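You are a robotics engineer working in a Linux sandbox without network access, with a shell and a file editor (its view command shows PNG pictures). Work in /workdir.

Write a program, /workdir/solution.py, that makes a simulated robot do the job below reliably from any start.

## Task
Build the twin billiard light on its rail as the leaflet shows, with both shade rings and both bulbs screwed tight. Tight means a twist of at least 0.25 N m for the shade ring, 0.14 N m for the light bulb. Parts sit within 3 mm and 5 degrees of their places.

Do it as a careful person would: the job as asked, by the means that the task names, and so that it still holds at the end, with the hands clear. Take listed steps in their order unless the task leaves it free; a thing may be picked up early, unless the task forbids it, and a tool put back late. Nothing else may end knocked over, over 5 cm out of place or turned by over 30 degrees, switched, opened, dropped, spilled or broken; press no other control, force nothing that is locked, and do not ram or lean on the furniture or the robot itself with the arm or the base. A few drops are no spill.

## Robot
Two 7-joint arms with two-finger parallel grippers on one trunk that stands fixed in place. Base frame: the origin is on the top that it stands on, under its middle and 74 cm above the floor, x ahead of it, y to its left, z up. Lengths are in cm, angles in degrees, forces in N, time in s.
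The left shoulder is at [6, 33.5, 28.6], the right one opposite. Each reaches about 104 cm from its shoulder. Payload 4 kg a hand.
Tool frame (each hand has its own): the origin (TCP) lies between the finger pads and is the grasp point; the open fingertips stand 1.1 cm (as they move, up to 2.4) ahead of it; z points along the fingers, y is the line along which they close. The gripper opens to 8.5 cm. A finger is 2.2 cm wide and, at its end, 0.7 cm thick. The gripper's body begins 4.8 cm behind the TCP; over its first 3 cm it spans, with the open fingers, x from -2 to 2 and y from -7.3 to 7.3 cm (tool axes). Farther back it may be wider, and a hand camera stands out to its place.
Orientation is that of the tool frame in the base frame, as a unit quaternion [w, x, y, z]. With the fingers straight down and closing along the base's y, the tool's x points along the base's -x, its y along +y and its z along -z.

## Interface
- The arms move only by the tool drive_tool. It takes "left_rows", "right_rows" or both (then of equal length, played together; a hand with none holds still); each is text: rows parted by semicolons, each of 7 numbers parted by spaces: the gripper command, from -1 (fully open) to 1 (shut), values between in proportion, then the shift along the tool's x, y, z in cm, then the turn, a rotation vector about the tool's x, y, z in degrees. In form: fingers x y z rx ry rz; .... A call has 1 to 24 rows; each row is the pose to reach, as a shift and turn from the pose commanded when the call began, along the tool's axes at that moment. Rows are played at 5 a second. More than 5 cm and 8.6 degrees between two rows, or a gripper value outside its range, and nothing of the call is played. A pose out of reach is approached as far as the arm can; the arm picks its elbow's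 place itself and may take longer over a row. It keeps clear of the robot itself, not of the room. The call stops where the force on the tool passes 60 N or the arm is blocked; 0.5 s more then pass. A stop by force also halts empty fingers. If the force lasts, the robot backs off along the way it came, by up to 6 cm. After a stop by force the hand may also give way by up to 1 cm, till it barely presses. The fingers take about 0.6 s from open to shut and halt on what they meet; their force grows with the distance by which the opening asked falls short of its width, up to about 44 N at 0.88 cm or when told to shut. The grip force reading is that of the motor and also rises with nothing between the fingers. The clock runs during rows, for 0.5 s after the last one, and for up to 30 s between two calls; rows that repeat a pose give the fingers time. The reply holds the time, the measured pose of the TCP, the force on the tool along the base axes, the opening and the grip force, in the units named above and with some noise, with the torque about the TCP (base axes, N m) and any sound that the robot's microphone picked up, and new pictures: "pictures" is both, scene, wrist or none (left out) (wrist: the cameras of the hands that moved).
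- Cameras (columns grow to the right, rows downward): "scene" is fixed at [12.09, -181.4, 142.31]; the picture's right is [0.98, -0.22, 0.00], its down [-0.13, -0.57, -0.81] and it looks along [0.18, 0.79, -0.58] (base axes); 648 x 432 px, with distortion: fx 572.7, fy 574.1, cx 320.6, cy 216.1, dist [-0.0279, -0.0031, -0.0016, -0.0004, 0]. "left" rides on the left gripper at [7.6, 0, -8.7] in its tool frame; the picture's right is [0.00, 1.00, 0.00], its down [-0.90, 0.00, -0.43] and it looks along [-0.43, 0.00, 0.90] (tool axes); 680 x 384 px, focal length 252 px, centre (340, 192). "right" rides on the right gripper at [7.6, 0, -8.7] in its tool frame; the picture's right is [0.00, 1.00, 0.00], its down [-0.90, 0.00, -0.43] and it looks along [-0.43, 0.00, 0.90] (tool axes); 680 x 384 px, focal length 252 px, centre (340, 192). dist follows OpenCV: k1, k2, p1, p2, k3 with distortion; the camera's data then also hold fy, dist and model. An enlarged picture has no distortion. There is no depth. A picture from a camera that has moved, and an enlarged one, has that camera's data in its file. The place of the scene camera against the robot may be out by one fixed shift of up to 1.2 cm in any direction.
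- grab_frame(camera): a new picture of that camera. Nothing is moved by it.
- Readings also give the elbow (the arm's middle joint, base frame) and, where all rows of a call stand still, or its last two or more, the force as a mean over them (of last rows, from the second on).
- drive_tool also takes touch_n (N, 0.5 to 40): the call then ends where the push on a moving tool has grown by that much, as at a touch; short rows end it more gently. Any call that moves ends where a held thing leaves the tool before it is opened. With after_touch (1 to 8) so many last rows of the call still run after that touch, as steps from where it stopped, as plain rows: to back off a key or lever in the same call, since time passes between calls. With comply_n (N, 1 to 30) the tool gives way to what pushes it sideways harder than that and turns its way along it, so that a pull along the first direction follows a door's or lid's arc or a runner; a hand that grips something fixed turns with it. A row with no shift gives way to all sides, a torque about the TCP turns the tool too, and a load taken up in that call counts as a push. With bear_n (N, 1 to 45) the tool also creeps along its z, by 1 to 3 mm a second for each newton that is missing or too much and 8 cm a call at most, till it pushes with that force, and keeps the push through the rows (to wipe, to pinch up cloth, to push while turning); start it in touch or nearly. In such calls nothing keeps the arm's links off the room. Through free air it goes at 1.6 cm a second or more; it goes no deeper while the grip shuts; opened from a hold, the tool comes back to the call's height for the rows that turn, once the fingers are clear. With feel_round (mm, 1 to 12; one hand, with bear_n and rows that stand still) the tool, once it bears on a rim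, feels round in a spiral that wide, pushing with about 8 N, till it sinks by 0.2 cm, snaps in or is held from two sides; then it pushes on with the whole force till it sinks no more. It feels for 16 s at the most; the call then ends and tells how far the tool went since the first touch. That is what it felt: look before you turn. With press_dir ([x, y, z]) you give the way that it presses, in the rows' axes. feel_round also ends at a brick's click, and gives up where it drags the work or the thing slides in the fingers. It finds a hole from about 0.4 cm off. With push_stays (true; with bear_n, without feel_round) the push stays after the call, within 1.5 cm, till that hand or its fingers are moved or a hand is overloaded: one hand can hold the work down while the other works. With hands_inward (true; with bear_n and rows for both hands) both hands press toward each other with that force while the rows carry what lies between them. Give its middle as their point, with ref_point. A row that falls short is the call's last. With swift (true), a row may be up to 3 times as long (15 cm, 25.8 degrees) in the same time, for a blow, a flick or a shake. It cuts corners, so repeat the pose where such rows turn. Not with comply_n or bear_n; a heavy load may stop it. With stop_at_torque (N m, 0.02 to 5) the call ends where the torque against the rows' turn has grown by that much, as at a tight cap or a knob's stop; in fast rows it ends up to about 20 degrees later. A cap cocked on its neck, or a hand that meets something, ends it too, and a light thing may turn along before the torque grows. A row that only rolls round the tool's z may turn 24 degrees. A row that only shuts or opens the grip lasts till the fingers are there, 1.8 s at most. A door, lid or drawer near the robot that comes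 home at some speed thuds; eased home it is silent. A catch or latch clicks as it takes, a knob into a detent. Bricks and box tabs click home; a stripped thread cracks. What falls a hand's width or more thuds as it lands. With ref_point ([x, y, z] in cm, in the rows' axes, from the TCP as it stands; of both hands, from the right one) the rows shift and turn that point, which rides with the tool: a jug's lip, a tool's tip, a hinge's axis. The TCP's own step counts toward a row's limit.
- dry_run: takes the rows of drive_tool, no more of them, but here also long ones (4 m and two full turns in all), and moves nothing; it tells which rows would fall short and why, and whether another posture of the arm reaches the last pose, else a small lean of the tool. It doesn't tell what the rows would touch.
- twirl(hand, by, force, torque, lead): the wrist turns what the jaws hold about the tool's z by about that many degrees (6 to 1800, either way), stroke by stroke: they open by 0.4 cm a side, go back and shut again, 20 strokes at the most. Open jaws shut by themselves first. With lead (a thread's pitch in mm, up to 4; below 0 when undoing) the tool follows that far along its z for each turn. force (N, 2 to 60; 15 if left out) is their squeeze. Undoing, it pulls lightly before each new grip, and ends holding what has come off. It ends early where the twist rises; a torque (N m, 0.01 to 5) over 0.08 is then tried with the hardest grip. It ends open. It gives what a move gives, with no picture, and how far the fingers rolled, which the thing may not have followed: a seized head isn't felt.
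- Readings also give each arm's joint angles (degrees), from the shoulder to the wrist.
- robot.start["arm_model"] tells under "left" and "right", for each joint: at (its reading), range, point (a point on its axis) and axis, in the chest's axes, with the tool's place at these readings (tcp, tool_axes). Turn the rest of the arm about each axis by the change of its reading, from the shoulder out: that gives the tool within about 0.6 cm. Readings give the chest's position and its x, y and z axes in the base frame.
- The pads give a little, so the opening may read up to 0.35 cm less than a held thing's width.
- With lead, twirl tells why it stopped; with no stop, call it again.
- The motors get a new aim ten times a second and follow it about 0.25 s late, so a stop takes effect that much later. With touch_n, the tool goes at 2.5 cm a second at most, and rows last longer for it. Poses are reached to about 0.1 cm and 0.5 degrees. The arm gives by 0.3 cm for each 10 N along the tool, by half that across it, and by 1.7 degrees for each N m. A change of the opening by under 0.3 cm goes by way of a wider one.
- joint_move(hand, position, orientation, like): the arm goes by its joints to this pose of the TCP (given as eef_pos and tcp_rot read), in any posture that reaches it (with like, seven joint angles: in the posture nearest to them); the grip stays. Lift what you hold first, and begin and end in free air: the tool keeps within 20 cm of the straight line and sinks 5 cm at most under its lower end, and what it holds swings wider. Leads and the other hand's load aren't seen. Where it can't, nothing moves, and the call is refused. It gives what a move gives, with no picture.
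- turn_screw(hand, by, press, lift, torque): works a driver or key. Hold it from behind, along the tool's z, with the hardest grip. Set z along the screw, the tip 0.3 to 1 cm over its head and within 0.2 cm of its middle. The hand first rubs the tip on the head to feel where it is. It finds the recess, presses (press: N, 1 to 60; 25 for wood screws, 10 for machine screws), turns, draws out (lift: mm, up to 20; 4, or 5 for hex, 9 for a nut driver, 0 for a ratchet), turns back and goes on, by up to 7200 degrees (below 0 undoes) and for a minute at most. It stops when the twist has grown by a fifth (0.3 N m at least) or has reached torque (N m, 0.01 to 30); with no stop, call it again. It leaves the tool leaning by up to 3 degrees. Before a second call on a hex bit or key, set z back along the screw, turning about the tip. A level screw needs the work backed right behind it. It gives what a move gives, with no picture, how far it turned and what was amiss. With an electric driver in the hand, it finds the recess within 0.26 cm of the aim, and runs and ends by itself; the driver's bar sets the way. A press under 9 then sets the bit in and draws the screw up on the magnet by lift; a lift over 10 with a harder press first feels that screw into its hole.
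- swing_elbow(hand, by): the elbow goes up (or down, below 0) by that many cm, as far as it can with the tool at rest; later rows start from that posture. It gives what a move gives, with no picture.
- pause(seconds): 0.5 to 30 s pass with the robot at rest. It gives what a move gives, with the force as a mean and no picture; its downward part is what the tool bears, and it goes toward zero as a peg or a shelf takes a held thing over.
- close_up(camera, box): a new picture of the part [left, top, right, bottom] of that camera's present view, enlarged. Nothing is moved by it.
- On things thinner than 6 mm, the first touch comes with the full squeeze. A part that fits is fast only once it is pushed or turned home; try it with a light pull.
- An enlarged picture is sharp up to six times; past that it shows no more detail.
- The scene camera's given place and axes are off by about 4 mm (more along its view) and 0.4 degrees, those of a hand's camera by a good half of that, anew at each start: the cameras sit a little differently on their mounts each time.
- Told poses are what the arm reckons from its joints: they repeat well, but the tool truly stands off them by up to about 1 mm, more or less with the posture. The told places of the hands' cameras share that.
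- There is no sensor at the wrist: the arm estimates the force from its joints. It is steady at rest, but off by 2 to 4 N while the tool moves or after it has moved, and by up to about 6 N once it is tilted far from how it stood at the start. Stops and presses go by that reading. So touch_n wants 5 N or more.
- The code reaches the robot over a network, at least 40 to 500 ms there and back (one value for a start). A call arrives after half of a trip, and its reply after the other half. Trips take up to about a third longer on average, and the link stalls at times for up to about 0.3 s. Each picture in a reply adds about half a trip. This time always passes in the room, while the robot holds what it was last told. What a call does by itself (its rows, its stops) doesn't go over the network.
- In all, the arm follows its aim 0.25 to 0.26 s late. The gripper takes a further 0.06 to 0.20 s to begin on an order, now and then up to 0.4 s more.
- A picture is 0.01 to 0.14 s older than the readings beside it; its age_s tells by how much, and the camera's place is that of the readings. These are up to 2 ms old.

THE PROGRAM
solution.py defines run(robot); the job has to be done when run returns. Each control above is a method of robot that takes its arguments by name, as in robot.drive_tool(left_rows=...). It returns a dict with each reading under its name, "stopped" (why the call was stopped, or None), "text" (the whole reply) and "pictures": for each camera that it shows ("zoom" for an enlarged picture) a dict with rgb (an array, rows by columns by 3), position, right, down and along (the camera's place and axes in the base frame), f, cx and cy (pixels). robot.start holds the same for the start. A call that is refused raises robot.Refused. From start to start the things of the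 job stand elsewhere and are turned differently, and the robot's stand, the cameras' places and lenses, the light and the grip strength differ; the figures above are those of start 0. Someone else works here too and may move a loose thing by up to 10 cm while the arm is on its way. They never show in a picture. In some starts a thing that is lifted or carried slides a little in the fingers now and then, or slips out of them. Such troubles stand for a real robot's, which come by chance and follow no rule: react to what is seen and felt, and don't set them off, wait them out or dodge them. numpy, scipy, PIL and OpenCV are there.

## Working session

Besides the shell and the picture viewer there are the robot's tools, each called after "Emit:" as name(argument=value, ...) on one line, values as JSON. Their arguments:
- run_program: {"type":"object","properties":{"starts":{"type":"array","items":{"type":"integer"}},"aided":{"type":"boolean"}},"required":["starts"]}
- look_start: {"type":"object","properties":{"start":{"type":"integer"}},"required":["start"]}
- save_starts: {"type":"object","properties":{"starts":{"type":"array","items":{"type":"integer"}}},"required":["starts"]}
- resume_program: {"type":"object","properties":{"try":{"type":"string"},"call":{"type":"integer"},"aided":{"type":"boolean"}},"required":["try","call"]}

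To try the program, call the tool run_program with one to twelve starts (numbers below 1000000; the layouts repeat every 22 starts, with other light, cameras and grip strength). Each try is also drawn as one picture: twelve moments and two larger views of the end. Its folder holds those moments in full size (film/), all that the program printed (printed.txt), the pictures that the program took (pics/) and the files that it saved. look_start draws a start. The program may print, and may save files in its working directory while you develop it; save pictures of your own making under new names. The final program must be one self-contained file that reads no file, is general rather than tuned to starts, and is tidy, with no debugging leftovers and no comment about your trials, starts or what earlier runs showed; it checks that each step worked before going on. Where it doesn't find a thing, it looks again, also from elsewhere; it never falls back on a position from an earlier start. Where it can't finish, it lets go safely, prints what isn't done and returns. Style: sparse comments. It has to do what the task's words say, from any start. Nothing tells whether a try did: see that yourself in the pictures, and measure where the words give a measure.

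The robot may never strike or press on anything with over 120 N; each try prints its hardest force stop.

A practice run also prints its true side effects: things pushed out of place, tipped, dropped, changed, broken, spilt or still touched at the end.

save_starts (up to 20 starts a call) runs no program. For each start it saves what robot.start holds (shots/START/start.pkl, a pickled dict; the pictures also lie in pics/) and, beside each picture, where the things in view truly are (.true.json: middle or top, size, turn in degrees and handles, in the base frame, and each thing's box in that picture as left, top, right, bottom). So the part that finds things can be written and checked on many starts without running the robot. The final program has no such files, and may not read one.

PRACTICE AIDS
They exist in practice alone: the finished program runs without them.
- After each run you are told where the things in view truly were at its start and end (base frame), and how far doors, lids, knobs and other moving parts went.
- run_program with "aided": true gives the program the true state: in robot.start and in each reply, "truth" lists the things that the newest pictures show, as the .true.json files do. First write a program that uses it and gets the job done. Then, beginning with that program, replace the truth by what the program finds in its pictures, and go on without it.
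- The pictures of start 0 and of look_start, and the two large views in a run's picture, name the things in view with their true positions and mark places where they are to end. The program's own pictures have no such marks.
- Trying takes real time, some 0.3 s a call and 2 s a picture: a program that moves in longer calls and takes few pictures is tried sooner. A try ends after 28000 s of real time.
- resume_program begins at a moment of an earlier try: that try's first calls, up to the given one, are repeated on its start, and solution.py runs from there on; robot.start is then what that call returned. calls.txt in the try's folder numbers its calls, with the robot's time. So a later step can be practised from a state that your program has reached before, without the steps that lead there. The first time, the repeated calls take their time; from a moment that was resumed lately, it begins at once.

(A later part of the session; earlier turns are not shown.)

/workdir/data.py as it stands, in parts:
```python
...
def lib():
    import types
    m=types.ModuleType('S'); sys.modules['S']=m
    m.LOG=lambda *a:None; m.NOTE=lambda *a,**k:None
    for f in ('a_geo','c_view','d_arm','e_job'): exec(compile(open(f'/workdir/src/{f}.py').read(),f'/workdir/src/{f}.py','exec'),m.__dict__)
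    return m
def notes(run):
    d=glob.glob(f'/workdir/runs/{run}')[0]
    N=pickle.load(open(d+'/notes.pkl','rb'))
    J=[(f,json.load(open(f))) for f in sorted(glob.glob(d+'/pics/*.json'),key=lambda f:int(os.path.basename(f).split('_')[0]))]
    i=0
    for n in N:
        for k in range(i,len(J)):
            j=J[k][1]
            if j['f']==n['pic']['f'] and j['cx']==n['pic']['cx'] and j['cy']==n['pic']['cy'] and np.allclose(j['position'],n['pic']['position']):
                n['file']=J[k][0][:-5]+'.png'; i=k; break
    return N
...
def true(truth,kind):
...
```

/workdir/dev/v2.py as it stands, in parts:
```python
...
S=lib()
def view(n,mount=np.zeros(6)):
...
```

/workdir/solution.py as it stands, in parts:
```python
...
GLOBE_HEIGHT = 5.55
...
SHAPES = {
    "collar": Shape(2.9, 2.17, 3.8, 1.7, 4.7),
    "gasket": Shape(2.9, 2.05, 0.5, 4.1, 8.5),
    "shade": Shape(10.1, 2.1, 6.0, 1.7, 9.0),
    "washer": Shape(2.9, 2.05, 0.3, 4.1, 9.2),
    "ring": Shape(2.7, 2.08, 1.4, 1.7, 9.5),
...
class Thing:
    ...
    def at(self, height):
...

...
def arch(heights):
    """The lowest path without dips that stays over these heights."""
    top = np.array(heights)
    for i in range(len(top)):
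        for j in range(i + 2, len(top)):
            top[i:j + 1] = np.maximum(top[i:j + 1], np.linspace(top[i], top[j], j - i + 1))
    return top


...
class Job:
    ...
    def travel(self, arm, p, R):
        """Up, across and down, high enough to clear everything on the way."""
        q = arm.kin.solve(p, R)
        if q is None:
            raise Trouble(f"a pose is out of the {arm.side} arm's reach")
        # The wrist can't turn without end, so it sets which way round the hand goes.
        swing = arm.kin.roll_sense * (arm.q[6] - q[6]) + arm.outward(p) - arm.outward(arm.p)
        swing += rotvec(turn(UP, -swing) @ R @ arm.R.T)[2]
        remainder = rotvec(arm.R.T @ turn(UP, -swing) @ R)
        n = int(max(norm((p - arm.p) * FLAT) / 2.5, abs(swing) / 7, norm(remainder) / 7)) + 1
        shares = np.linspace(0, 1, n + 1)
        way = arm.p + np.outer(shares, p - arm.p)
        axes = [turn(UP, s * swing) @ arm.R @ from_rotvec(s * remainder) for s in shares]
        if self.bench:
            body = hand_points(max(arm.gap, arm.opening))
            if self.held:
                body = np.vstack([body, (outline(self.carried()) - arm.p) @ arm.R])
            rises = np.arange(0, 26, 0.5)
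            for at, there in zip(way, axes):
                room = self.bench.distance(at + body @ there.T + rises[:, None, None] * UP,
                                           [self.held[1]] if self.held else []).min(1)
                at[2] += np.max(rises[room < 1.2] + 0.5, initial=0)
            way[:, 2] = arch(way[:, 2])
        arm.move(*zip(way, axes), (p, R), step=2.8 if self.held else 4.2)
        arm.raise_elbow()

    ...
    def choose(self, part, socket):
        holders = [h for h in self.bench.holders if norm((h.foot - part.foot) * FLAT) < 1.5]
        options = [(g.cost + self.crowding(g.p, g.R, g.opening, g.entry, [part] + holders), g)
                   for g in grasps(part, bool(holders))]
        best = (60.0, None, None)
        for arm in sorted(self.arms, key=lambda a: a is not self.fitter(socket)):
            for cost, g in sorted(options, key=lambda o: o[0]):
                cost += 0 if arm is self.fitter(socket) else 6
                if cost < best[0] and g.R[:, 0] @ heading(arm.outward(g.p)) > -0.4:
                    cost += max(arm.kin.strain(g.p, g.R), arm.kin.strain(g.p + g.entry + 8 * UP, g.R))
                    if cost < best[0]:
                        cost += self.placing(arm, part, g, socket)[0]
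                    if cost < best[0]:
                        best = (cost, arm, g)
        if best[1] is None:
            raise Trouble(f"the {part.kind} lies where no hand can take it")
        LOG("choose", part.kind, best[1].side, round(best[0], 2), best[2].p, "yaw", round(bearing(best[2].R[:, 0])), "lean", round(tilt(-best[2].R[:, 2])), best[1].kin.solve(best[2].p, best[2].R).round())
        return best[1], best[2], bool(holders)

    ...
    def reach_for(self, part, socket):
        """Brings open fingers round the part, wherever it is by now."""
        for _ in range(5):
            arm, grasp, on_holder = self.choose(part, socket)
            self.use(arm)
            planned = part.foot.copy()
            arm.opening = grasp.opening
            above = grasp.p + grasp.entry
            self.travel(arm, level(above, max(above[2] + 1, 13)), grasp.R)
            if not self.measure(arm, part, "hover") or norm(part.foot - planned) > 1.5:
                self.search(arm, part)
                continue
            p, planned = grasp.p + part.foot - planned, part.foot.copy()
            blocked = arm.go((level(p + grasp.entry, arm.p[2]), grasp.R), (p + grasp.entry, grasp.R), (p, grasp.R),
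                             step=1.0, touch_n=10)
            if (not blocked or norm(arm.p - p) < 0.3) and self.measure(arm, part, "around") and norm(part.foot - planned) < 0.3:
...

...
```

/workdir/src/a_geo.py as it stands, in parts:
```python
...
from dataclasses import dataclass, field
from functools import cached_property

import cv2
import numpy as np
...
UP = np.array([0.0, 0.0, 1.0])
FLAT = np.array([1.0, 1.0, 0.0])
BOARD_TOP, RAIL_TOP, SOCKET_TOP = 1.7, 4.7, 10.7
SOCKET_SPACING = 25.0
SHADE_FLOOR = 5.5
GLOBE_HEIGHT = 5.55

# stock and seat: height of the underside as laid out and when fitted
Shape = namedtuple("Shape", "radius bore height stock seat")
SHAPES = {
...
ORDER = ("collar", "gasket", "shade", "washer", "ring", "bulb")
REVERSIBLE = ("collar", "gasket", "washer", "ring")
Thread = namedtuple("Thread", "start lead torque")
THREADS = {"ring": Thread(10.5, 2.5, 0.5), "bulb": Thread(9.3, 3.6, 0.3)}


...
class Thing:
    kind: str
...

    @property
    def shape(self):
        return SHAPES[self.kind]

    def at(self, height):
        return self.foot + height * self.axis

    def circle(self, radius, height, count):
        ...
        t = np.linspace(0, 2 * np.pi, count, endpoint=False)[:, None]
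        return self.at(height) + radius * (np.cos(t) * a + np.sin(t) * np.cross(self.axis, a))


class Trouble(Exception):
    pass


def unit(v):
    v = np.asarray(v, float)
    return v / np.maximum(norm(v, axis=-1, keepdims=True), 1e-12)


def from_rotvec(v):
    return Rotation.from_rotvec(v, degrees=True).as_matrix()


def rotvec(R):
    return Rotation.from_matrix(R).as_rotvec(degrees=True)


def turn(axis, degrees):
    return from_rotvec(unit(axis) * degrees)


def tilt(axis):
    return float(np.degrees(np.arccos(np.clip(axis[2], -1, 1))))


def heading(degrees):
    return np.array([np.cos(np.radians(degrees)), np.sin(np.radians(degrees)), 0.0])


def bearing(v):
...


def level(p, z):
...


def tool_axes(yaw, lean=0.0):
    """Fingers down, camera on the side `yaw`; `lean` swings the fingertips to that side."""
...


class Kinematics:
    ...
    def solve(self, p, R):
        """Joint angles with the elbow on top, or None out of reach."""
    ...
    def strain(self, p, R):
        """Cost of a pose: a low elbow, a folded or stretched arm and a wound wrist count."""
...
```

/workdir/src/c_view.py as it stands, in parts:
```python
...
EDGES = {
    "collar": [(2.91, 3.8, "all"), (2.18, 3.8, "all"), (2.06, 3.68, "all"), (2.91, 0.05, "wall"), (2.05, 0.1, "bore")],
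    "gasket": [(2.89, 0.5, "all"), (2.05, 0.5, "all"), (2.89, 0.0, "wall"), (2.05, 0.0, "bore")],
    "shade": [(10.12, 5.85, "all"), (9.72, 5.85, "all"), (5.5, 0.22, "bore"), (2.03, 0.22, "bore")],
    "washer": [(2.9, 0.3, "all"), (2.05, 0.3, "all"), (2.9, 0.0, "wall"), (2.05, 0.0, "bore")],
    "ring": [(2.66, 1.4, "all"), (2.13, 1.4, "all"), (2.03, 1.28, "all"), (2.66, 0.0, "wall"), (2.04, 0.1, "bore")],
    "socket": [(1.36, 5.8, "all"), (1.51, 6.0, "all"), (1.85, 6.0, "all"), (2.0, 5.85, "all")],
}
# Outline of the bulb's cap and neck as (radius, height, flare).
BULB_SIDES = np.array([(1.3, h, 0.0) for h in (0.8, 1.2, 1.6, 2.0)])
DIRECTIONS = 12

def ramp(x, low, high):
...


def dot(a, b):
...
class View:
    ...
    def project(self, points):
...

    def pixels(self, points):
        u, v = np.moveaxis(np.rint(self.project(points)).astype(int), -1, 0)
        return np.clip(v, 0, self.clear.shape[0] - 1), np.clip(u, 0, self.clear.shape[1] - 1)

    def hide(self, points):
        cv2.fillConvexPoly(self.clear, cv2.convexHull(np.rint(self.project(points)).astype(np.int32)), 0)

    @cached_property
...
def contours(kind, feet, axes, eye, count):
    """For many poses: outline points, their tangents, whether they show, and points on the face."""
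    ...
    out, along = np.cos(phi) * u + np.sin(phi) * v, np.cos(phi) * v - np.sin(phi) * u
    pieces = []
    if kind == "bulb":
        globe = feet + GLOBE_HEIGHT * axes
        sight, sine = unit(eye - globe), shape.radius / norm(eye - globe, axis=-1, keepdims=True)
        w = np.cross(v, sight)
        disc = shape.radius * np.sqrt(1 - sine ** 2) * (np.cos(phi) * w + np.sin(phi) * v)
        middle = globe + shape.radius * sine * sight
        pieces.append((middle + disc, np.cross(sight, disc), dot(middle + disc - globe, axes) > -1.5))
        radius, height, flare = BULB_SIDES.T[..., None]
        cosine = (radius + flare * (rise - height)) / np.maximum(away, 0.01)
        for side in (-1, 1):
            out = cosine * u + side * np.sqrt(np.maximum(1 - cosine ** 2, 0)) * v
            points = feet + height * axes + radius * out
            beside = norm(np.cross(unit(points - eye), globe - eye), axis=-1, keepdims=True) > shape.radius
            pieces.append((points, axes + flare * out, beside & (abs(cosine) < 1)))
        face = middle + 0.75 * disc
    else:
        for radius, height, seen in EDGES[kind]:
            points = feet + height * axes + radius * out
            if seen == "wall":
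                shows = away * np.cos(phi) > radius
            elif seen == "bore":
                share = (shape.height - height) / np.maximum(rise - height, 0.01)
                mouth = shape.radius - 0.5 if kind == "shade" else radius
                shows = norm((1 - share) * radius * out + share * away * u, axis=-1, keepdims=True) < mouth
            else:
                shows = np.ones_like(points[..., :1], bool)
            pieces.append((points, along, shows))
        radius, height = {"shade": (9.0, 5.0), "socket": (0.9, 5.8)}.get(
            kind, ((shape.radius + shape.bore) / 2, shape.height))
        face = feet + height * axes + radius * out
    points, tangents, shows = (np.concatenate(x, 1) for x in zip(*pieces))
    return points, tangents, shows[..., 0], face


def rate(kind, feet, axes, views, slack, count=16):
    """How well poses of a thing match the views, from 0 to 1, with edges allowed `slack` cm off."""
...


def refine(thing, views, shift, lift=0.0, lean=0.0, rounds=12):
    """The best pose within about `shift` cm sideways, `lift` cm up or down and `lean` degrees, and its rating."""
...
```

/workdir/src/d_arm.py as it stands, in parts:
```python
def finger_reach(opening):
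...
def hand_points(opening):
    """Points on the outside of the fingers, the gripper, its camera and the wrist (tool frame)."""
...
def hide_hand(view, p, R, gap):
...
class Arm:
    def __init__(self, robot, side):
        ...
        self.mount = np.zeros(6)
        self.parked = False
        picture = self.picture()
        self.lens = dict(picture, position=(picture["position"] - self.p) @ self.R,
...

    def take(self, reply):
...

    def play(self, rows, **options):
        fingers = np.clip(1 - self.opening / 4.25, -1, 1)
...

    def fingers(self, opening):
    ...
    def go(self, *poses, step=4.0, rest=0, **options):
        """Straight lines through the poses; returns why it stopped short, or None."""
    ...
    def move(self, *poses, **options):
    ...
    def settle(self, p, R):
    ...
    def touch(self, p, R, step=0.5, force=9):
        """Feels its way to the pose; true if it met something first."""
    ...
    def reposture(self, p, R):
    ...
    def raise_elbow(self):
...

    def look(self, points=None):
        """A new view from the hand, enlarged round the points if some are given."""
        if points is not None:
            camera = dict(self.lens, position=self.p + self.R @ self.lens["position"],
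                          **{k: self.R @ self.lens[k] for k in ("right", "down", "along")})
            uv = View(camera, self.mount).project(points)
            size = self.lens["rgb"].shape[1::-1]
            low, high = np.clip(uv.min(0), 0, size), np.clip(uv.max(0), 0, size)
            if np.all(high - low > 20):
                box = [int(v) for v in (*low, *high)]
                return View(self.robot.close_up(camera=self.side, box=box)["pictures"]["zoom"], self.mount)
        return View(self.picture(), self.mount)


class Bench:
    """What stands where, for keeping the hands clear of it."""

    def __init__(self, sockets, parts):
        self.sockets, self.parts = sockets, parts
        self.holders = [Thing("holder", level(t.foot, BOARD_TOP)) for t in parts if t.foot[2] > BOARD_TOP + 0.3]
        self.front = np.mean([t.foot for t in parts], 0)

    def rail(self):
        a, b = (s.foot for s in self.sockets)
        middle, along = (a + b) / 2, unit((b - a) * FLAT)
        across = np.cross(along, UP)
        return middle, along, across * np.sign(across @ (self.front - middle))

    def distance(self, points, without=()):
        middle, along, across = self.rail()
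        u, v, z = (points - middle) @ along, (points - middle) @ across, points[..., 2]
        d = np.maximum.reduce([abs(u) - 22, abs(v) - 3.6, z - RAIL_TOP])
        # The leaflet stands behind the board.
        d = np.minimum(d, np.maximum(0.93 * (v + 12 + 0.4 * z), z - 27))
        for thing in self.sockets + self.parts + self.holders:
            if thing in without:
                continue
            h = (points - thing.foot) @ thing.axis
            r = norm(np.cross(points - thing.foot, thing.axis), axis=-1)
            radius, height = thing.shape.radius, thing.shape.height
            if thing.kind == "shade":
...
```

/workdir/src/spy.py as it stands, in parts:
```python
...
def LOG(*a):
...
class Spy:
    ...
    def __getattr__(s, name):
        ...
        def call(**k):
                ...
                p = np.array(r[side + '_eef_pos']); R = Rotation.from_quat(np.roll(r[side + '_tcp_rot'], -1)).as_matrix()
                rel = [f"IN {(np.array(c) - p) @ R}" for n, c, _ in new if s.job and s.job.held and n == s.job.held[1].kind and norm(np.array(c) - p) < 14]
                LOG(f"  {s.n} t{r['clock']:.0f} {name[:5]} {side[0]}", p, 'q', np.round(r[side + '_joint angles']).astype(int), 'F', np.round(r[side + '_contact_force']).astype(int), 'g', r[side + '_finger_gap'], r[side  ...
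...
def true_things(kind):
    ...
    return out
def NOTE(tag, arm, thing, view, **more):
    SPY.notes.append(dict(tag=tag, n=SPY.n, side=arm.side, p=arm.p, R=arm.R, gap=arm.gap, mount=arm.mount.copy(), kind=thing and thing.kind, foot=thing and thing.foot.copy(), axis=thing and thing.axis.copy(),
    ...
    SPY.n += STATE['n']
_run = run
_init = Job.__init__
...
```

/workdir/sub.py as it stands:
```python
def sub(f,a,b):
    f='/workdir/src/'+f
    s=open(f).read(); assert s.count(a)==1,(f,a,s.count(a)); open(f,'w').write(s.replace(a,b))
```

View /workdir/pics/m.png

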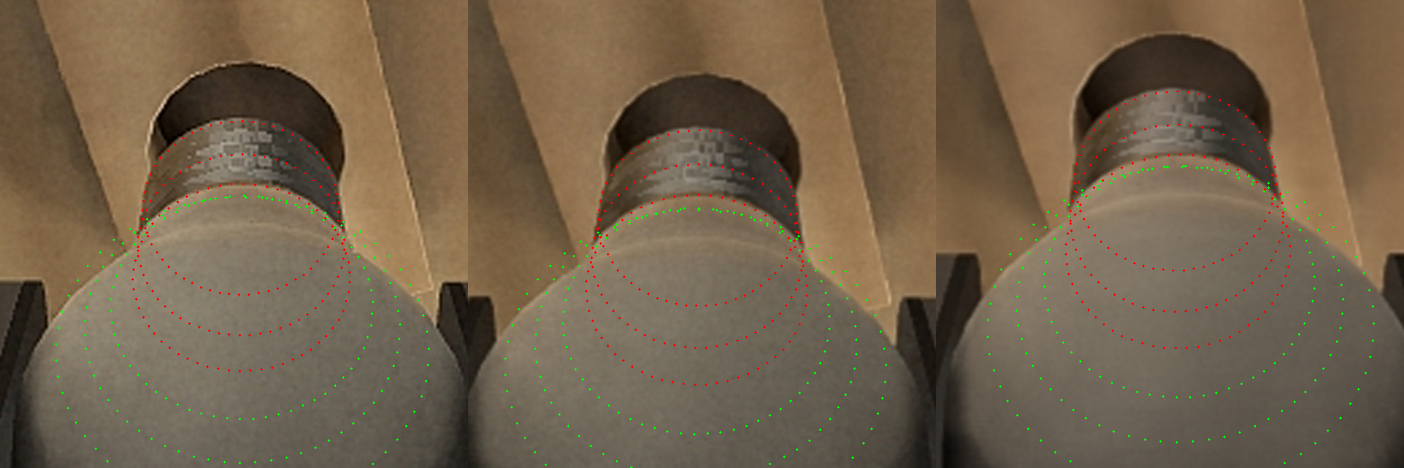

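```bash
cd /workdir && python - <<'E'
s=open('src/c_view.py').read()
i=s.index('# Outline of the bulb'); j=s.index('DIRECTIONS =')
s=s[:i]+s[j:]
s=s.replace('    "socket": [(1.36','    "bulb": [(1.3, 0.5, "wall"), (1.3, 2.3, "wall")],\n    "socket": [(1.36')
i=s.index('    pieces = []\n'); j=s.index('def rate(')
s=s[:i]+'''    pieces = []
    for radius, height, seen in EDGES[kind]:
        shows = np.ones_like(out[..., :1], bool)
        if seen == "wall":
            shows = away * np.cos(phi) > radius
        elif seen == "bore":
            share = (shape.height - height) / np.maximum(rise - height, 0.01)
            mouth = shape.radius - 0.5 if kind == "shade" else radius
            shows = norm((1 - share) * radius * out + share * away * u, axis=-1, keepdims=True) < mouth
        pieces.append((feet + height * axes + radius * out, along, shows))
    if kind in FLANKS:
        radius, low, high = FLANKS[kind]
        cosine = np.minimum(radius / np.maximum(away, 0.01), 1)
        for side in (-1, 1):
            points = feet + np.linspace(low, high, count // 5)[:, None] * axes
            points = points + radius * (cosine * u + side * np.sqrt(1 - cosine ** 2) * v)
            pieces.append((points, axes + 0 * points, cosine + 0 * points[..., :1] < 1))
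    points, tangents, shows = (np.concatenate(x, 1) for x in zip(*pieces))
    if kind != "bulb":
        radius, height = FACES.get(kind, ((shape.radius + shape.bore) / 2, shape.height))
        return points, tangents, shows[..., 0], feet + height * axes + radius * out
    globe = feet + GLOBE_HEIGHT * axes
    shows &= norm(np.cross(unit(points - eye), globe - eye), axis=-1, keepdims=True) > shape.radius
    sight, sine = unit(eye - globe), np.minimum(shape.radius / norm(eye - globe, axis=-1, keepdims=True), 1)
    middle = globe + shape.radius * sine * sight
    disc = shape.radius * np.sqrt(1 - sine ** 2) * (np.cos(phi) * np.cross(v, sight) + np.sin(phi) * v)
    off_neck = (abs(dot(disc, v)) > 1.3) | (dot(disc, axes) > -0.5)
    return (np.concatenate([points, middle + disc], 1), np.concatenate([tangents, np.cross(sight, disc)], 1),
            np.concatenate([shows, off_neck], 1)[..., 0], middle + 0.7 * disc)


'''+s[j:]
s=s.replace('DIRECTIONS = 12','FLANKS = {"collar": (2.9, 0.3, 3.5), "bulb": (1.3, 0.6, 3.2)}\nFACES = {"shade": (9.2, 5.6), "socket": (0.9, 5.8)}\nDIRECTIONS = 12')
open('src/c_view.py','w').write(s)
E
cat > dev/v4.py <<'E'
from v2 import *
from multiprocessing import Pool
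M=pickle.load(open('/workdir/dev/mounts.pkl','rb'))
def one(r):
    out=[];rng=np.random.default_rng(1)
    for n in notes(r):
        k,tag=n['kind'],n['tag']
        if not k or tag in('search','calib'): continue
        T=true(n['truth'],k)
        if not T: continue
        h=S.SHAPES[k].height
        c,tl=min(T,key=lambda t:np.linalg.norm(t[0]-n['foot']))
        if np.linalg.norm(c-h/2*S.UP-n['foot'])>2: continue
        v=view(n,M[r,n['side']]); f=c-h/2*S.UP
        if tag in('hover','around') or k=='socket':
            f[2]=round(f[2]-.02,1); g=f+np.r_[rng.uniform(-.5,.5,2),0]; a=(.9,0,0)
        else:
            g=f+rng.uniform(-.3,.3,3); a=(.6,.6,6)
            if tag=='seated' and k not in S.THREADS:
                so=S.Thing('socket',S.level(f,0)); v.hide(np.vstack([so.circle(2.02,z,24) for z in (10.7,f[2]+min(h,.2 if k=='shade' else 9))])); a=(.3,1,15)
        t0=time.time();t,s=S.refine(S.Thing(k,g),[v],*a)
        e=t.at(h/2)-c
        out.append((k,tag,np.hypot(*e[:2]),e[2],S.tilt(t.axis)-tl,s,time.time()-t0,n['file']))
    return out
if __name__=='__main__':
    R=sum(Pool(2).map(one,('018_start1','018_start4','018_start5','018_start6')),[])
    A={}
    for k,tag,*x,f in R: A.setdefault((k,tag),[]).append(x)
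    for k,v in sorted(A.items()):
        v=np.array(v); print(*k,len(v),f'xy {np.median(v[:,0]):.2f} {v[:,0].max():.2f} z {v[:,1].min():.2f} {v[:,1].max():.2f} tilt {abs(v[:,2]).max():.1f} s {v[:,3].min():.2f} {np.median(v[:,3]):.2f} t {v[:,4].mean():.1f}')
E
cd dev; OMP_NUM_THREADS=1 python v4.py
```

```text
bulb around 6 xy 0.06 0.14 z 0.00 0.00 tilt 0.0 s 0.62 0.68 t 0.2
bulb held 6 xy 0.42 0.45 z -0.09 0.16 tilt 19.0 s 0.73 0.82 t 0.3
bulb hover 6 xy 0.08 0.12 z 0.00 0.00 tilt 0.0 s 0.74 0.75 t 0.2
bulb lifted 6 xy 0.06 0.37 z 0.03 0.14 tilt 13.8 s 0.80 0.82 t 0.3
bulb over 6 xy 0.06 0.44 z -0.07 0.10 tilt 13.7 s 0.83 0.84 t 0.3
bulb seated 6 xy 0.13 0.25 z 0.06 0.15 tilt 10.0 s 0.91 0.93 t 0.3
bulb thread 6 xy 0.18 0.34 z 0.15 0.23 tilt 11.3 s 0.91 0.92 t 0.3
collar around 8 xy 0.06 0.10 z 0.00 0.00 tilt 0.0 s 0.87 0.90 t 0.2
collar held 8 xy 0.05 0.15 z -0.08 0.06 tilt 1.0 s 0.84 0.89 t 0.4
collar hover 9 xy 0.07 0.09 z 0.00 0.00 tilt 0.0 s 0.90 0.91 t 0.2
collar lifted 8 xy 0.06 0.13 z -0.07 0.06 tilt 0.5 s 0.86 0.91 t 0.4
collar over 8 xy 0.07 0.12 z -0.02 0.08 tilt 0.6 s 0.87 0.91 t 0.4
collar seated 8 xy 0.05 0.07 z -0.02 0.06 tilt 0.7 s 0.86 0.89 t 0.3
gasket around 18 xy 0.05 0.10 z -0.05 -0.05 tilt 0.0 s 0.89 0.93 t 0.2
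gasket held 7 xy 0.06 0.17 z -0.11 0.02 tilt 2.9 s 0.85 0.88 t 0.3
gasket hover 18 xy 0.04 0.09 z -0.05 -0.05 tilt 0.0 s 0.94 0.95 t 0.2
gasket lifted 8 xy 0.09 0.19 z -0.14 -0.05 tilt 3.8 s 0.86 0.88 t 0.3
gasket over 7 xy 0.05 0.09 z -0.11 0.11 tilt 2.2 s 0.88 0.88 t 0.3
gasket seated 8 xy 0.08 0.12 z -0.04 0.13 tilt 3.9 s 0.86 0.89 t 0.3
ring around 6 xy 0.05 0.12 z -0.00 -0.00 tilt 0.0 s 0.82 0.85 t 0.2
ring held 6 xy 0.04 0.12 z -0.07 0.03 tilt 1.0 s 0.81 0.82 t 0.3
ring hover 6 xy 0.03 0.15 z -0.00 -0.00 tilt 0.0 s 0.87 0.88 t 0.2
ring lifted 6 xy 0.04 0.17 z -0.11 -0.02 tilt 1.3 s 0.76 0.81 t 0.3
ring over 6 xy 0.05 0.13 z -0.11 -0.02 tilt 1.3 s 0.85 0.86 t 0.3
ring seated 6 xy 0.05 0.08 z -0.12 -0.01 tilt 2.3 s 0.86 0.88 t 0.3
ring thread 6 xy 0.07 0.13 z -0.16 -0.08 tilt 1.4 s 0.90 0.90 t 0.4
shade around 7 xy 0.07 0.11 z 0.00 0.00 tilt 0.0 s 0.74 0.79 t 0.1
shade held 7 xy 0.06 0.13 z -0.03 0.01 tilt 0.6 s 0.76 0.80 t 0.3
shade hover 7 xy 0.05 0.13 z 0.00 0.00 tilt 0.0 s 0.75 0.77 t 0.1
shade lifted 7 xy 0.08 0.11 z -0.09 0.09 tilt 0.5 s 0.75 0.79 t 0.3
shade over 7 xy 0.09 0.12 z -0.08 0.04 tilt 0.2 s 0.75 0.78 t 0.3
shade seated 9 xy 0.06 0.10 z -0.04 0.04 tilt 0.5 s 0.60 0.68 t 0.3
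socket aside 40 xy 0.06 0.45 z -0.00 -0.00 tilt 0.0 s 0.03 0.89 t 0.2
socket insp 43 xy 0.05 0.11 z -0.00 -0.00 tilt 0.0 s 0.77 0.89 t 0.2
washer around 6 xy 0.03 0.12 z -0.05 -0.05 tilt 0.0 s 0.92 0.95 t 0.2
washer held 6 xy 0.04 0.11 z -0.06 0.12 tilt 3.5 s 0.84 0.90 t 0.3
washer hover 6 xy 0.04 0.12 z -0.05 -0.05 tilt 0.0 s 0.94 0.95 t 0.2
washer lifted 6 xy 0.08 0.11 z -0.11 0.08 tilt 3.5 s 0.84 0.90 t 0.3
washer over 6 xy 0.08 0.09 z -0.16 0.03 tilt 4.2 s 0.86 0.92 t 0.3
washer seated 6 xy 0.07 0.09 z -0.24 -0.16 tilt 1.9 s 0.93 0.94 t 0.3
```

```bash
cd /workdir && cp src/e_job.py dev/e_job_truth.py && python - <<'E'
s=open('src/c_view.py').read()
i=s.index('def rate(')
s=s[:i]+'''def rate(kind, feet, axes, view, slack, count=16):
    """For many poses: the share of the outline found within `slack` cm, and the weight of that evidence."""
    edges = view.edges(slack * view.f / max(6.0, np.median((feet - view.eye) @ view.axes[:, 2])))
    results = []
    for i in range(0, len(feet), 500):
        points, tangents, shows, face = contours(kind, feet[i:i + 500], axes[i:i + 500], view.eye, count)
        uv = view.project(points)
        d = view.project(points + 0.01 * tangents) - uv
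        direction = np.rint(np.arctan2(d[..., 1], d[..., 0]) * DIRECTIONS / np.pi).astype(int) % DIRECTIONS
        at, on_face = view.pixels(uv), view.pixels(view.project(face))
        seen, face_seen = shows * view.clear[at], view.clear[on_face]
        colour = (view.colour(kind)[on_face] * face_seen).sum(1) / np.maximum(face_seen.sum(1), 1)
        found = (edges[(direction, *at)] * seen).sum(1) / 255 * ramp(colour, -0.1, 0.8)
        results.append([found / np.maximum(seen.sum(1), 0.6 * shows.sum(1)),
                        (found - 0.3 * seen.sum(1)) / shows.shape[1]])
    return np.hstack(results)


def match(thing, view, slack=0.08):
    return rate(thing.kind, thing.foot[None], thing.axis[None], view, max(slack, 25 / view.f), 56)[0, 0]


def refine(thing, views, shift, lift=0.0, lean=0.0, rounds=12):
    """The best pose within about `shift` cm sideways, `lift` cm up or down and `lean` degrees, and its match."""
    random = np.random.default_rng(0)
    pivot = {"bulb": GLOBE_HEIGHT, "shade": 0.0}.get(thing.kind, thing.shape.height)
    sideways = (thing.circle(1, 0, 4) - thing.foot)[:2]
    spread = np.array([shift, shift, lift, np.radians(lean), np.radians(lean)]) * 0.6

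    def poses(x):
        axes = unit(thing.axis + (x * spread)[:, 3:] @ sideways)
        return thing.at(pivot) + (x * spread)[:, :3] - pivot * axes, axes

    best, scatter = np.zeros((1, 5)), np.eye(5)
    for i, slack in enumerate(np.geomspace(np.clip(shift / 3, 0.08, 0.3), 0.015, rounds)):
        count = (200 + 200 * bool(lift) + 200 * bool(lean)) * (int(4 + lean) if i == 0 else 1)
        x = np.vstack([best, random.choice(best, count) + random.multivariate_normal(np.zeros(5), scatter, count)])
        merit = np.mean([rate(thing.kind, *poses(x), v, slack, 24 if i < rounds / 2 else 56)[1] for v in views], 0)
        best = x[np.argsort(0.0015 * (x ** 2).sum(1) - merit)[:24]]
        scatter = 0.7 * np.cov(best.T) + 0.15 * scatter
    feet, axes = poses(best[:6].mean(0, keepdims=True))
    found = Thing(thing.kind, feet[0], axes[0])
    return found, float(np.mean([match(found, v) for v in views]))


def detect(kind, feet, axes, views, count, lift=0.0, lean=0.0):
    """The likeliest of many poses, refined, with their matches in the two views that show them best."""
    shape = SHAPES[kind]
    middles = feet + axes * (0.7 if kind in ("bulb", "socket") else 0.5) * shape.height
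    scores = np.zeros((len(views), len(feet)))
    for view, score in zip(views, scores):
        size = int(3 * shape.radius * view.f / np.percentile(norm(middles - view.eye, axis=1), 20)) | 1
        at = view.pixels(view.project(middles))
        likely = (cv2.blur(view.colour(kind), (size, size))[at] > 0.02) & (view.clear[at] > 0)
        if likely.any():
            score[likely] = rate(kind, feet[likely], axes[likely], view, 0.3, 32 if kind == "shade" else 16)[0]
    merit, results = np.sort(scores, 0)[-2:].mean(0), []
    for _ in range(count):
        i = merit.argmax()
        if merit[i] < 0.2:
            break
        best_views = [views[k] for k in np.argsort(scores[:, i])[-2:]]
        results.append(refine(Thing(kind, feet[i], axes[i]), best_views, 0.6, lift, lean, rounds=7))
        merit[(norm(middles - middles[i], axis=1) < 0.6 * shape.radius) & (axes @ axes[i] > 0.75)] = 0
    return sorted(results, key=lambda r: -r[1])
'''
s=s.replace('''    def pixels(self, points):
        u, v = np.moveaxis(np.rint(self.project(points)).astype(int), -1, 0)''','''    def pixels(self, uv):
        u, v = np.moveaxis(np.rint(uv).astype(int), -1, 0)''')
open('src/c_view.py','w').write(s)

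from sub import sub
sub('a_geo.py','''        return self.at(height) + radius * (np.cos(t) * a + np.sin(t) * np.cross(self.axis, a))
''','''        return self.at(height) + radius * (np.cos(t) * a + np.sin(t) * np.cross(self.axis, a))

    def outline(self, margin=0.0):
        radius, height = self.shape.radius, self.shape.height
        profile = {"shade": [(2.1, 0), (SHADE_FLOOR, 0), (7.8, 3), (radius, height)],
                   "bulb": [(0.5, 0), (1.3, 0.5), (1.3, 3.7), (radius, GLOBE_HEIGHT), (1.2, 7.45)],
                   "socket": [(radius, height - 1), (radius, height)]}.get(self.kind, [(radius, 0), (radius, height)])
        return np.vstack([self.circle(r + margin, h, 32 if r > 5 else 16) for r, h in profile])

    def move_to(self, other):
        self.foot, self.axis = other.foot, other.axis
        if self.kind in REVERSIBLE and self.axis[2] < 0:
            self.foot, self.axis = self.at(self.shape.height), -self.axis

    def distance(self, points):
        h = (points - self.foot) @ self.axis
        r = np.sqrt(np.maximum(((points - self.foot) ** 2).sum(-1) - h ** 2, 0))
        radius, height = self.shape.radius, self.shape.height
        if self.kind == "shade":
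            flare = radius - SHADE_FLOOR
            s = np.clip(((r - SHADE_FLOOR) * flare + h * height) / (flare ** 2 + height ** 2), 0, 1)
            wall = np.hypot(r - SHADE_FLOOR - s * flare, h - s * height)
            return np.minimum(wall, np.hypot(np.maximum(r - SHADE_FLOOR, 0), h)) - 0.2
        if self.kind == "bulb":
            return np.minimum(np.hypot(r, h - GLOBE_HEIGHT) - radius, np.maximum.reduce([r - 1.3, h - 4, -h]))
        return np.maximum.reduce([r - radius, h - height, -h])
''')
sub('a_geo.py','''    def at(self, height):''','''    @property
    def middle(self):
        return self.at(GLOBE_HEIGHT if self.kind == "bulb" else self.shape.height / 2)

    def at(self, height):''')
sub('a_geo.py','''def heading(''','''def righting(axis):
    return turn(np.cross(axis, UP), tilt(axis))


def apart(a, b):
    return float(norm((a - b) * FLAT))


def heading(''')

s=open('src/d_arm.py').read()
i=s.index('    def look(self'); 
s=s[:i]+'''    def look(self, points=None):
        """A new view from the hand, enlarged round the points if some are given."""
        size = np.array(self.lens["rgb"].shape[1::-1])
        low, high = 0 * size, size
        if points is not None:
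            camera = dict(self.lens, position=self.p + self.R @ self.lens["position"],
                          **{k: self.R @ self.lens[k] for k in ("right", "down", "along")})
            uv = View(camera, self.mount).project(points)
            low, high = np.clip(uv.min(0), 0, size), np.clip(uv.max(0), 0, size)
        if np.all((high - low > 20) & (high - low < 0.9 * size)):
            box = [int(v) for v in (*low, *high)]
            view = View(self.robot.close_up(camera=self.side, box=box)["pictures"]["zoom"], self.mount)
        else:
            view = View(self.picture(), self.mount)
        hide_hand(view, self.p, self.R, self.gap)
        NOTE("look", self, None, view)
        return view

    def calibrate(self, sightings):
        """Fits the camera's mount to (view, point) sightings of one point at a known height; returns that point."""
        marks = [(view.picture, (point - view.eye) @ view.axes) for view, point in sightings]

        def misses(x):
            result = [x[:3] / 0.3, x[3:6] / 0.25, [(x[8] - SOCKET_TOP) / 0.04]]
            for picture, seen in marks:
                view = View(picture, x[:6])
                miss = (x[6:] - view.eye) @ view.axes - seen
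                result.append((miss - 0.75 * (miss @ unit(seen)) * unit(seen)) / 0.025)
            return np.concatenate(result)

        x = least_squares(misses, np.r_[self.mount, sightings[0][1]], loss="soft_l1", f_scale=2.0).x
        LOG("calibrated", self.side, x, np.abs(misses(x)[7:]).max().round(1))
        self.mount = x[:6]
        return x[6:]


class Bench:
    """What stands where."""

    def __init__(self, sockets, parts):
        self.sockets, self.parts = sockets, parts
        spots = [t.foot for t in parts if t.foot[2] > BOARD_TOP + 0.3]
        a, b = (t.foot for t in parts if t.kind == "bulb")
        spots += [(a + b) / 2] if apart(a, b) < 10 else []
        self.holders = [Thing("holder", level(spot, BOARD_TOP)) for spot in spots]
        self.front = np.mean([t.foot for t in parts], 0)

    def rail(self):
        """The rail's middle, its direction and the direction from it to the row of parts."""
        a, b = (s.foot for s in self.sockets)
        middle, along = (a + b) / 2 * FLAT, unit((b - a) * FLAT)
        across = np.cross(along, UP)
        return middle, along, across * np.sign(across @ (self.front - middle))

    def on_rail_axes(self, points):
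        middle, along, across = self.rail()
        return (points - middle) @ along, (points - middle) @ across, points[..., 2]

    def ground(self, points):
        u, v, _ = self.on_rail_axes(points)
        return BOARD_TOP * ((abs(u) < 46.3) & (abs(v - 5.4) < 16.8))

    def distance(self, points, without=()):
        u, v, z = self.on_rail_axes(points)
        rail = np.maximum.reduce([abs(u) - 22, abs(v) - 3.6, z - RAIL_TOP])
        leaflet = np.maximum(0.93 * (v + 12 + 0.4 * z), z - 27)
        d = np.minimum(rail, leaflet)
        low, high = points.reshape(-1, 3).min(0), points.reshape(-1, 3).max(0)
        for thing in self.sockets + self.parts + self.holders:
            if thing not in without and norm(np.clip(thing.middle, low, high) - thing.middle) < thing.shape.radius + 9:
                d = np.minimum(d, thing.distance(points))
        return d

    def stack(self, socket):
        return [t for t in self.parts if apart(t.foot, socket.foot) < 0.6 and t.foot[2] < SOCKET_TOP]

    def shift_socket(self, socket, found):
        shift = (found.foot - socket.foot) * FLAT
        for thing in self.stack(socket) + [socket]:
            thing.foot = thing.foot + shift

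    def resting_poses(self, part, centre, radius):
        """Feet and axes in which a fallen part may lie round a place."""
        cells = grid(centre, radius + 11)
        heights = np.arange(0, 16, 0.4)
        solid = self.distance(cells[:, :, None] + heights[:, None] * UP, [part]) < 0.1
        relief = np.maximum((solid * heights).max(2), self.ground(cells))
        rows, columns = np.nonzero((norm(cells - centre * FLAT, axis=2) < radius) & (self.on_rail_axes(cells)[1] > -16))
        feet, axes = [], []
        for lean in {"shade": range(0, 41, 8), "bulb": (0, 20, 40, 60, 80, 100, 120)}.get(part.kind, range(0, 91, 15)):
            steps = 40 if part.kind == "shade" else 18
            for yaw in np.linspace(0, 360, 1 + int(steps * np.sin(np.radians(lean))), endpoint=False):
                model = Thing(part.kind, np.zeros(3), turn(heading(yaw), lean) @ UP)
                points = model.outline(-0.15) - model.middle
                i, j = np.rint(points[:, :2].T / GRID).astype(int)
                spots = cells[rows, columns]
                low = self.ground(spots + points[points[:, 2].argmin()]) - points[:, 2].min()
                perched = (relief[rows[:, None] + i, columns[:, None] + j] - points[:, 2]).max(1)
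                middles = np.vstack([spots + np.outer(low, UP), (spots + np.outer(perched, UP))[perched > low + 0.5]])
                feet.append(middles - model.middle)
                axes.append(model.axis + 0 * middles)
        return np.vstack(feet), np.vstack(axes)

    def has_room_for(self, found, part):
        """False for a pose that only mirrors something else on the bench."""
        others = [t for t in self.parts if t is not part]
        if any(norm(t.middle - found.middle) < (1.0 if t.kind == part.kind else 0.2) for t in others):
            return False
        return all(t.distance(found.outline(-0.4)).min() > -0.6 for t in others + self.sockets)
'''
open('src/d_arm.py','w').write(s)
sub('a_geo.py','def tool_axes(','''def grid(centre, radius):
    steps = np.arange(-radius, radius + GRID, GRID)
    return np.stack([*np.meshgrid(steps, steps, indexing="ij"), np.zeros((len(steps),) * 2)], -1) + centre * FLAT


def tool_axes(''')
sub('a_geo.py','GLOBE_HEIGHT = 5.55\n','GLOBE_HEIGHT = 5.55\nGRID = 0.5\nGOOD_MATCH = 0.55\n')
E
```

```text
(no output)
```

```bash
cd /workdir && cat > src/e_job.py <<'E'


# relay: the part can't go on the socket in this grip and is first laid on the board
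Grasp = namedtuple("Grasp", "p R entry width relay cost")
Pinch = namedtuple("Pinch", "height depth offset width relay cost")
PINCHES = {
    "collar": [Pinch(3.0, 1.3, 0, 5.8, False, 0), Pinch(1.9, 0.9, 0, 5.8, False, 1)],
    "gasket": [Pinch(0.45, 0.4, side, 1.1, False, 0) for side in (-2.4, 2.4)]
              + [Pinch(0.25, 0.8, side, 1.1, True, 0) for side in (-2.4, 2.4)] + [Pinch(0.25, 2.3, 0, 5.8, True, 8)],
    "washer": [Pinch(0.15, 0.6, 0, 5.8, False, 0), Pinch(0.28, 0.25, 0, 5.8, False, 3)]
              + [Pinch(0.15, 0.7, side, 0.9, True, 6) for side in (-2.4, 2.4)],
    "ring": [Pinch(1.1, 0.85, 0, 5.4, False, 0), Pinch(1.2, 0.5, 0, 5.4, False, 3)]
            + [Pinch(1.1, 0.8, side, 0.9, True, 6) for side in (-2.25, 2.25)],
    "bulb": [Pinch(GLOBE_HEIGHT, 1.7, 0, 4.5, False, 0), Pinch(GLOBE_HEIGHT, 0.8, 0, 4.5, False, 3)],
}


def opening_for(width):
    return 3.0 if width < 0.5 else width + 1.1


def pinch_pose(pinch, yaw, lean):
    """Pose at which the pads meet an upright part at the origin, their lowest corner `depth` under the contact."""
    R, side = tool_axes(yaw, lean), (1 if lean >= 0 else -1)
    slope = np.tan(np.radians(max(abs(lean), 0.01)))
    ahead = (min(pinch.depth / slope, 2.2 * np.hypot(1, slope) - pinch.depth * slope) - pinch.depth * slope) / 2
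    corner = (pinch.height - pinch.depth) * UP + pinch.offset * R[:, 1] - side * ahead * heading(yaw)
    return corner - R @ [-1.1 * side, 0, finger_reach(pinch.width)], R


def grasps(part):
    frames = [(part.foot, righting(part.axis).T)]
    if part.kind == "shade":
        for yaw in range(0, 360, 10):
            for side in (90, -90):
                foot, Q = frames[0]
                R = Q @ turn(heading(yaw + 90), 37.5) @ tool_axes(yaw + side)
                yield Grasp(foot + Q @ level(9.0 * heading(yaw), 4.75), R, -4.5 * R[:, 2], 0.27, False, 0.0)
        return
    if tilt(part.axis) > 55 and part.kind in REVERSIBLE:
        frames.append((part.at(part.shape.height), righting(-part.axis).T))
    if tilt(part.axis) > 30 and part.kind == "bulb":
        frames.append((part.middle - GLOBE_HEIGHT * UP, np.eye(3)))
    for (foot, Q), pinch, yaw, lean in product(frames, PINCHES[part.kind], range(0, 360, 15), range(-45, 61, 5)):
        p, R = pinch_pose(pinch, yaw + bearing(part.axis), lean)
        p, R = foot + Q @ p, Q @ R
        if tilt(-R[:, 2]) < 62 and abs(R[:, 1] @ part.axis) < 0.45:
            cost = pinch.cost + abs(lean) / (25 * min(pinch.depth, 0.8)) + tilt(-R[:, 2]) / 20
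            yield Grasp(p, R, -3 * R[:, 2], pinch.width, pinch.relay, cost)
            if tilt(-R[:, 2]) > 25:
                yield Grasp(p, R, 3 * UP - 8 * unit(R[:, 2] * FLAT), pinch.width, pinch.relay or bool(pinch.offset),
                            cost + (2 if not pinch.offset else 99))


def arch(heights):
    """The lowest path without dips that stays over these heights."""
    top = np.array(heights)
    for i, j in combinations(range(len(top)), 2):
        top[i:j + 1] = np.maximum(top[i:j + 1], np.linspace(top[i], top[j], j - i + 1))
    return top


class Hold:
    """A part in a hand."""

    def __init__(self, arm, part, grasp):
        self.arm, self.part, self.grasp = arm, part, grasp
        self.fix()

    def fix(self):
        self.foot, self.axis = (self.part.foot - self.arm.p) @ self.arm.R, self.part.axis @ self.arm.R

    def follow(self):
        self.part.foot, self.part.axis = self.arm.p + self.arm.R @ self.foot, self.arm.R @ self.axis
        return self.part

    def is_firm(self):
        squashed = self.part.kind == "gasket" and self.grasp.width > 3
        return (0.3 if squashed or self.grasp.width < 2 else 0.85) < self.arm.gap / self.grasp.width


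class Job:
    def __init__(self, robot):
        self.robot = robot
        self.arms = [Arm(robot, side) for side in ("right", "left")]
        self.arm = self.arms[0]
        self.bench = None
        self.hold = None
        self.todo = [(Thing(kind, np.zeros(3)), None) for kind in ORDER for _ in range(2)]

    # Moving about

    def fitter(self, socket):
        return self.arms[self.bench.sockets.index(socket)]

    def park(self):
        self.travel(*self.arm.rest_pose())

    def use(self, arm):
        if arm is not self.arm:
            self.park()
            self.arm = arm
        return arm

    def travel(self, p, R):
        """Takes the working hand to a pose in an arch that clears everything on the way."""
        arm = self.arm
        q = arm.kin.solve(p, R)
        if q is None:
            raise Trouble(f"a pose is out of the {arm.side} arm's reach")
        # The wrist can't turn without end, so it sets which way round the hand goes.
        swing = arm.kin.roll_sense * (arm.q[6] - q[6]) + arm.outward(p) - arm.outward(arm.p)
        swing += rotvec(turn(UP, -swing) @ R @ arm.R.T)[2]
        remainder = rotvec(arm.R.T @ turn(UP, -swing) @ R)
        shares = np.linspace(0, 1, 2 + int(max(apart(p, arm.p) / 2.5, abs(swing) / 6, norm(remainder) / 6)))
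        way = arm.p + np.outer(shares, p - arm.p)
        axes = [turn(UP, s * swing) @ arm.R @ from_rotvec(s * remainder) for s in shares]
        if self.bench:
            body, without = hand_points(max(arm.gap, arm.opening)), []
            if self.hold:
                body, without = np.vstack([body, (self.hold.follow().outline() - arm.p) @ arm.R]), [self.hold.part]
            rises = np.arange(0, 26, 0.5)
            for at, there, s in zip(way, axes, shares):
                room = self.bench.distance(at + body @ there.T + rises[:, None, None] * UP, without).min(1)
                at[2] += np.max(rises[room < (1.2 if 0 < s < 1 else 0.2)] + 0.5, initial=0)
            way[:, 2] = arch(way[:, 2])
        arm.move(*zip(way, axes), (p, R), step=2.8 if self.hold else 4.2)
        arm.raise_elbow()

    # Choosing poses

    def crowding(self, p, R, opening, entry, without):
        """Cost of how near things are to the hand at a pose and on its way out."""
        way = np.array([entry * s for s in (0, 0.3, 0.6)] + [entry + z * UP for z in np.arange(0, 12, 1.5)])
        body = hand_points(opening)
        points = p + body @ R.T + way[:, None]
        over_ground = points[0, :, 2] - self.bench.ground(points[0])
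        room = min(self.bench.distance(points, without).min(),
                   np.where(body[:, 2] > 1, 20 * over_ground + 2, over_ground).min())
        return max(0.0, 2.0 - room) ** 2 + 30 * max(0.0, 0.3 - room) + 200 * max(0.0, -room)

    def placing(self, arm, part, grasp, target, without):
        """Cost and rotation of the best way to bring a part so held upright to a place."""
        best = (np.inf, None)
        for angle in sorted(range(-180, 180, 15), key=abs):
            T = turn(UP, angle) @ righting(part.axis)
            p, R, cost = target + T @ (grasp.p - part.foot), T @ grasp.R, abs(angle) / 300
            if cost < best[0] and arm.may_face(p, R):
                cost += self.crowding(p, R, opening_for(grasp.width), -3 * R[:, 2], [part] + without)
                if cost < min(best[0], 50) and (cost := cost + arm.kin.strain(p, R)) < best[0]:
                    best = (cost, T)
        return best

    def seating(self, arm, part, grasp, socket):
        stack = [t for t in self.bench.stack(socket) if t.kind != "shade"]
        return self.placing(arm, part, grasp, level(socket.foot, part.shape.seat + 1), stack + [socket])

    def choose(self, part, socket):
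        """The arm and grasp that suit both the part as it lies and its socket."""
        best = (80.0, None, None)
        for grasp in sorted(grasps(part), key=lambda g: g.cost + 10 * g.relay):
            cost = grasp.cost + 10 * grasp.relay
            if cost >= best[0]:
                break
            cost += self.crowding(grasp.p, grasp.R, opening_for(grasp.width), grasp.entry, [part])
            for arm in self.arms:
                total = cost + (0 if arm is self.fitter(socket) else 6)
                if total >= best[0] or not arm.may_face(grasp.p, grasp.R):
                    continue
                total += max(arm.kin.strain(grasp.p + s * (grasp.entry + 7 * UP), grasp.R) for s in (0, 1))
                if total >= best[0]:
                    continue
                onward = 0 if grasp.relay else self.seating(arm, part, grasp, socket)[0]
                if total + min(onward, 25) < best[0]:
                    best = (total + min(onward, 25), arm, grasp._replace(relay=grasp.relay or onward > 25))
        if best[1] is None:
            raise Trouble(f"the {part.kind} lies where no hand can take it")
        LOG("choose", part.kind, best[1].side, round(best[0], 1), best[2].p, "yaw", round(bearing(best[2].R[:, 0])), "z", best[2].R[:, 2], best[2].width, best[2].relay, best[1].kin.solve(best[2].p, best[2].R).round())
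        return best[1:]

    def vantages(self, target):
        """Poses from which the working hand sees a place from well different sides."""
        arm, options = self.arm, []
        for yaw, lean in product(range(-90, 91, 30), (-35, -20, 10, 30, 50)):
            R = tool_axes(arm.outward(target) + yaw, lean)
            p = target - R @ [3, 0, 19]
            cost = self.crowding(p, R, 8.5, UP, [])
            if cost < 1 and arm.kin.strain(p, R) < 3:
                options.append((p, R))
        across, chosen = self.bench.rail()[2], []
        for way in (-UP, -UP - turn(UP, 45) @ across, -UP - turn(UP, -45) @ across, -UP + 0.6 * across):
            if options:
                chosen.append(options.pop(int(np.argmax([R @ [-0.17, 0, 1] @ way for _, R in options]))))
        return chosen

    # Looking

    def survey(self):
        """Finds the sockets and both of each part, from more places if need be."""
        views, found = [], {}
        cells = grid(np.array([55.0, 0, 0]), 55).reshape(-1, 3)
        for stations in SURVEYS:
            for index, yaw, reach, lean in stations:
                arm = self.use(self.arms[index])
                self.travel(level(arm.kin.shoulder + reach * heading(yaw), 33), tool_axes(yaw, lean))
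                views.append(arm.look())
            for kind in [k for k in ("socket",) + ORDER if k not in found]:
                results = detect(kind, cells + SHAPES[kind].stock * UP, UP + 0 * cells, views, 6)
                LOG("survey", kind, [(t.foot[:2].round(1).tolist(), round(s, 2)) for t, s in results[:4]])
                taken = [t for pair in found.values() for t in pair]
                results = [(t, s) for t, s in results if s > 0.35 and all(apart(t.foot, o.foot) > 4 for o in taken)]
                pairs = [(s + z, a, b) for (a, s), (b, z) in combinations(results, 2) if apart(a.foot, b.foot) > 4
                         and (kind != "socket" or abs(apart(a.foot, b.foot) - SOCKET_SPACING) < 2)]
                if pairs:
                    found[kind] = sorted(max(pairs, key=lambda p: p[0])[1:], key=lambda t: t.foot[1])
            if len(found) > len(ORDER):
                return Bench(found.pop("socket"), [t for kind in ORDER for t in found[kind]])
        raise Trouble("not found: " + ", ".join(k for k in ("socket",) + ORDER if k not in found))

    def calibrate(self, socket):
        arm, sightings = self.use(self.fitter(socket)), []
        for yaw, lean, offset in CALIBRATION_POSES:
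            mouth = level(socket.foot, SOCKET_TOP)
            R = tool_axes(arm.outward(mouth) + yaw, lean)
            if arm.kin.strain(mouth - R @ offset, R) + self.crowding(mouth - R @ offset, R, 8.5, UP, []) < 8:
                self.travel(mouth - R @ offset, R)
                view = arm.look(socket.outline(1.5))
                found, score = refine(socket, [view], 1.2, 0.8)
                if score > GOOD_MATCH:
                    sightings.append((view, found.at(socket.shape.height)))
        if len(sightings) < 3:
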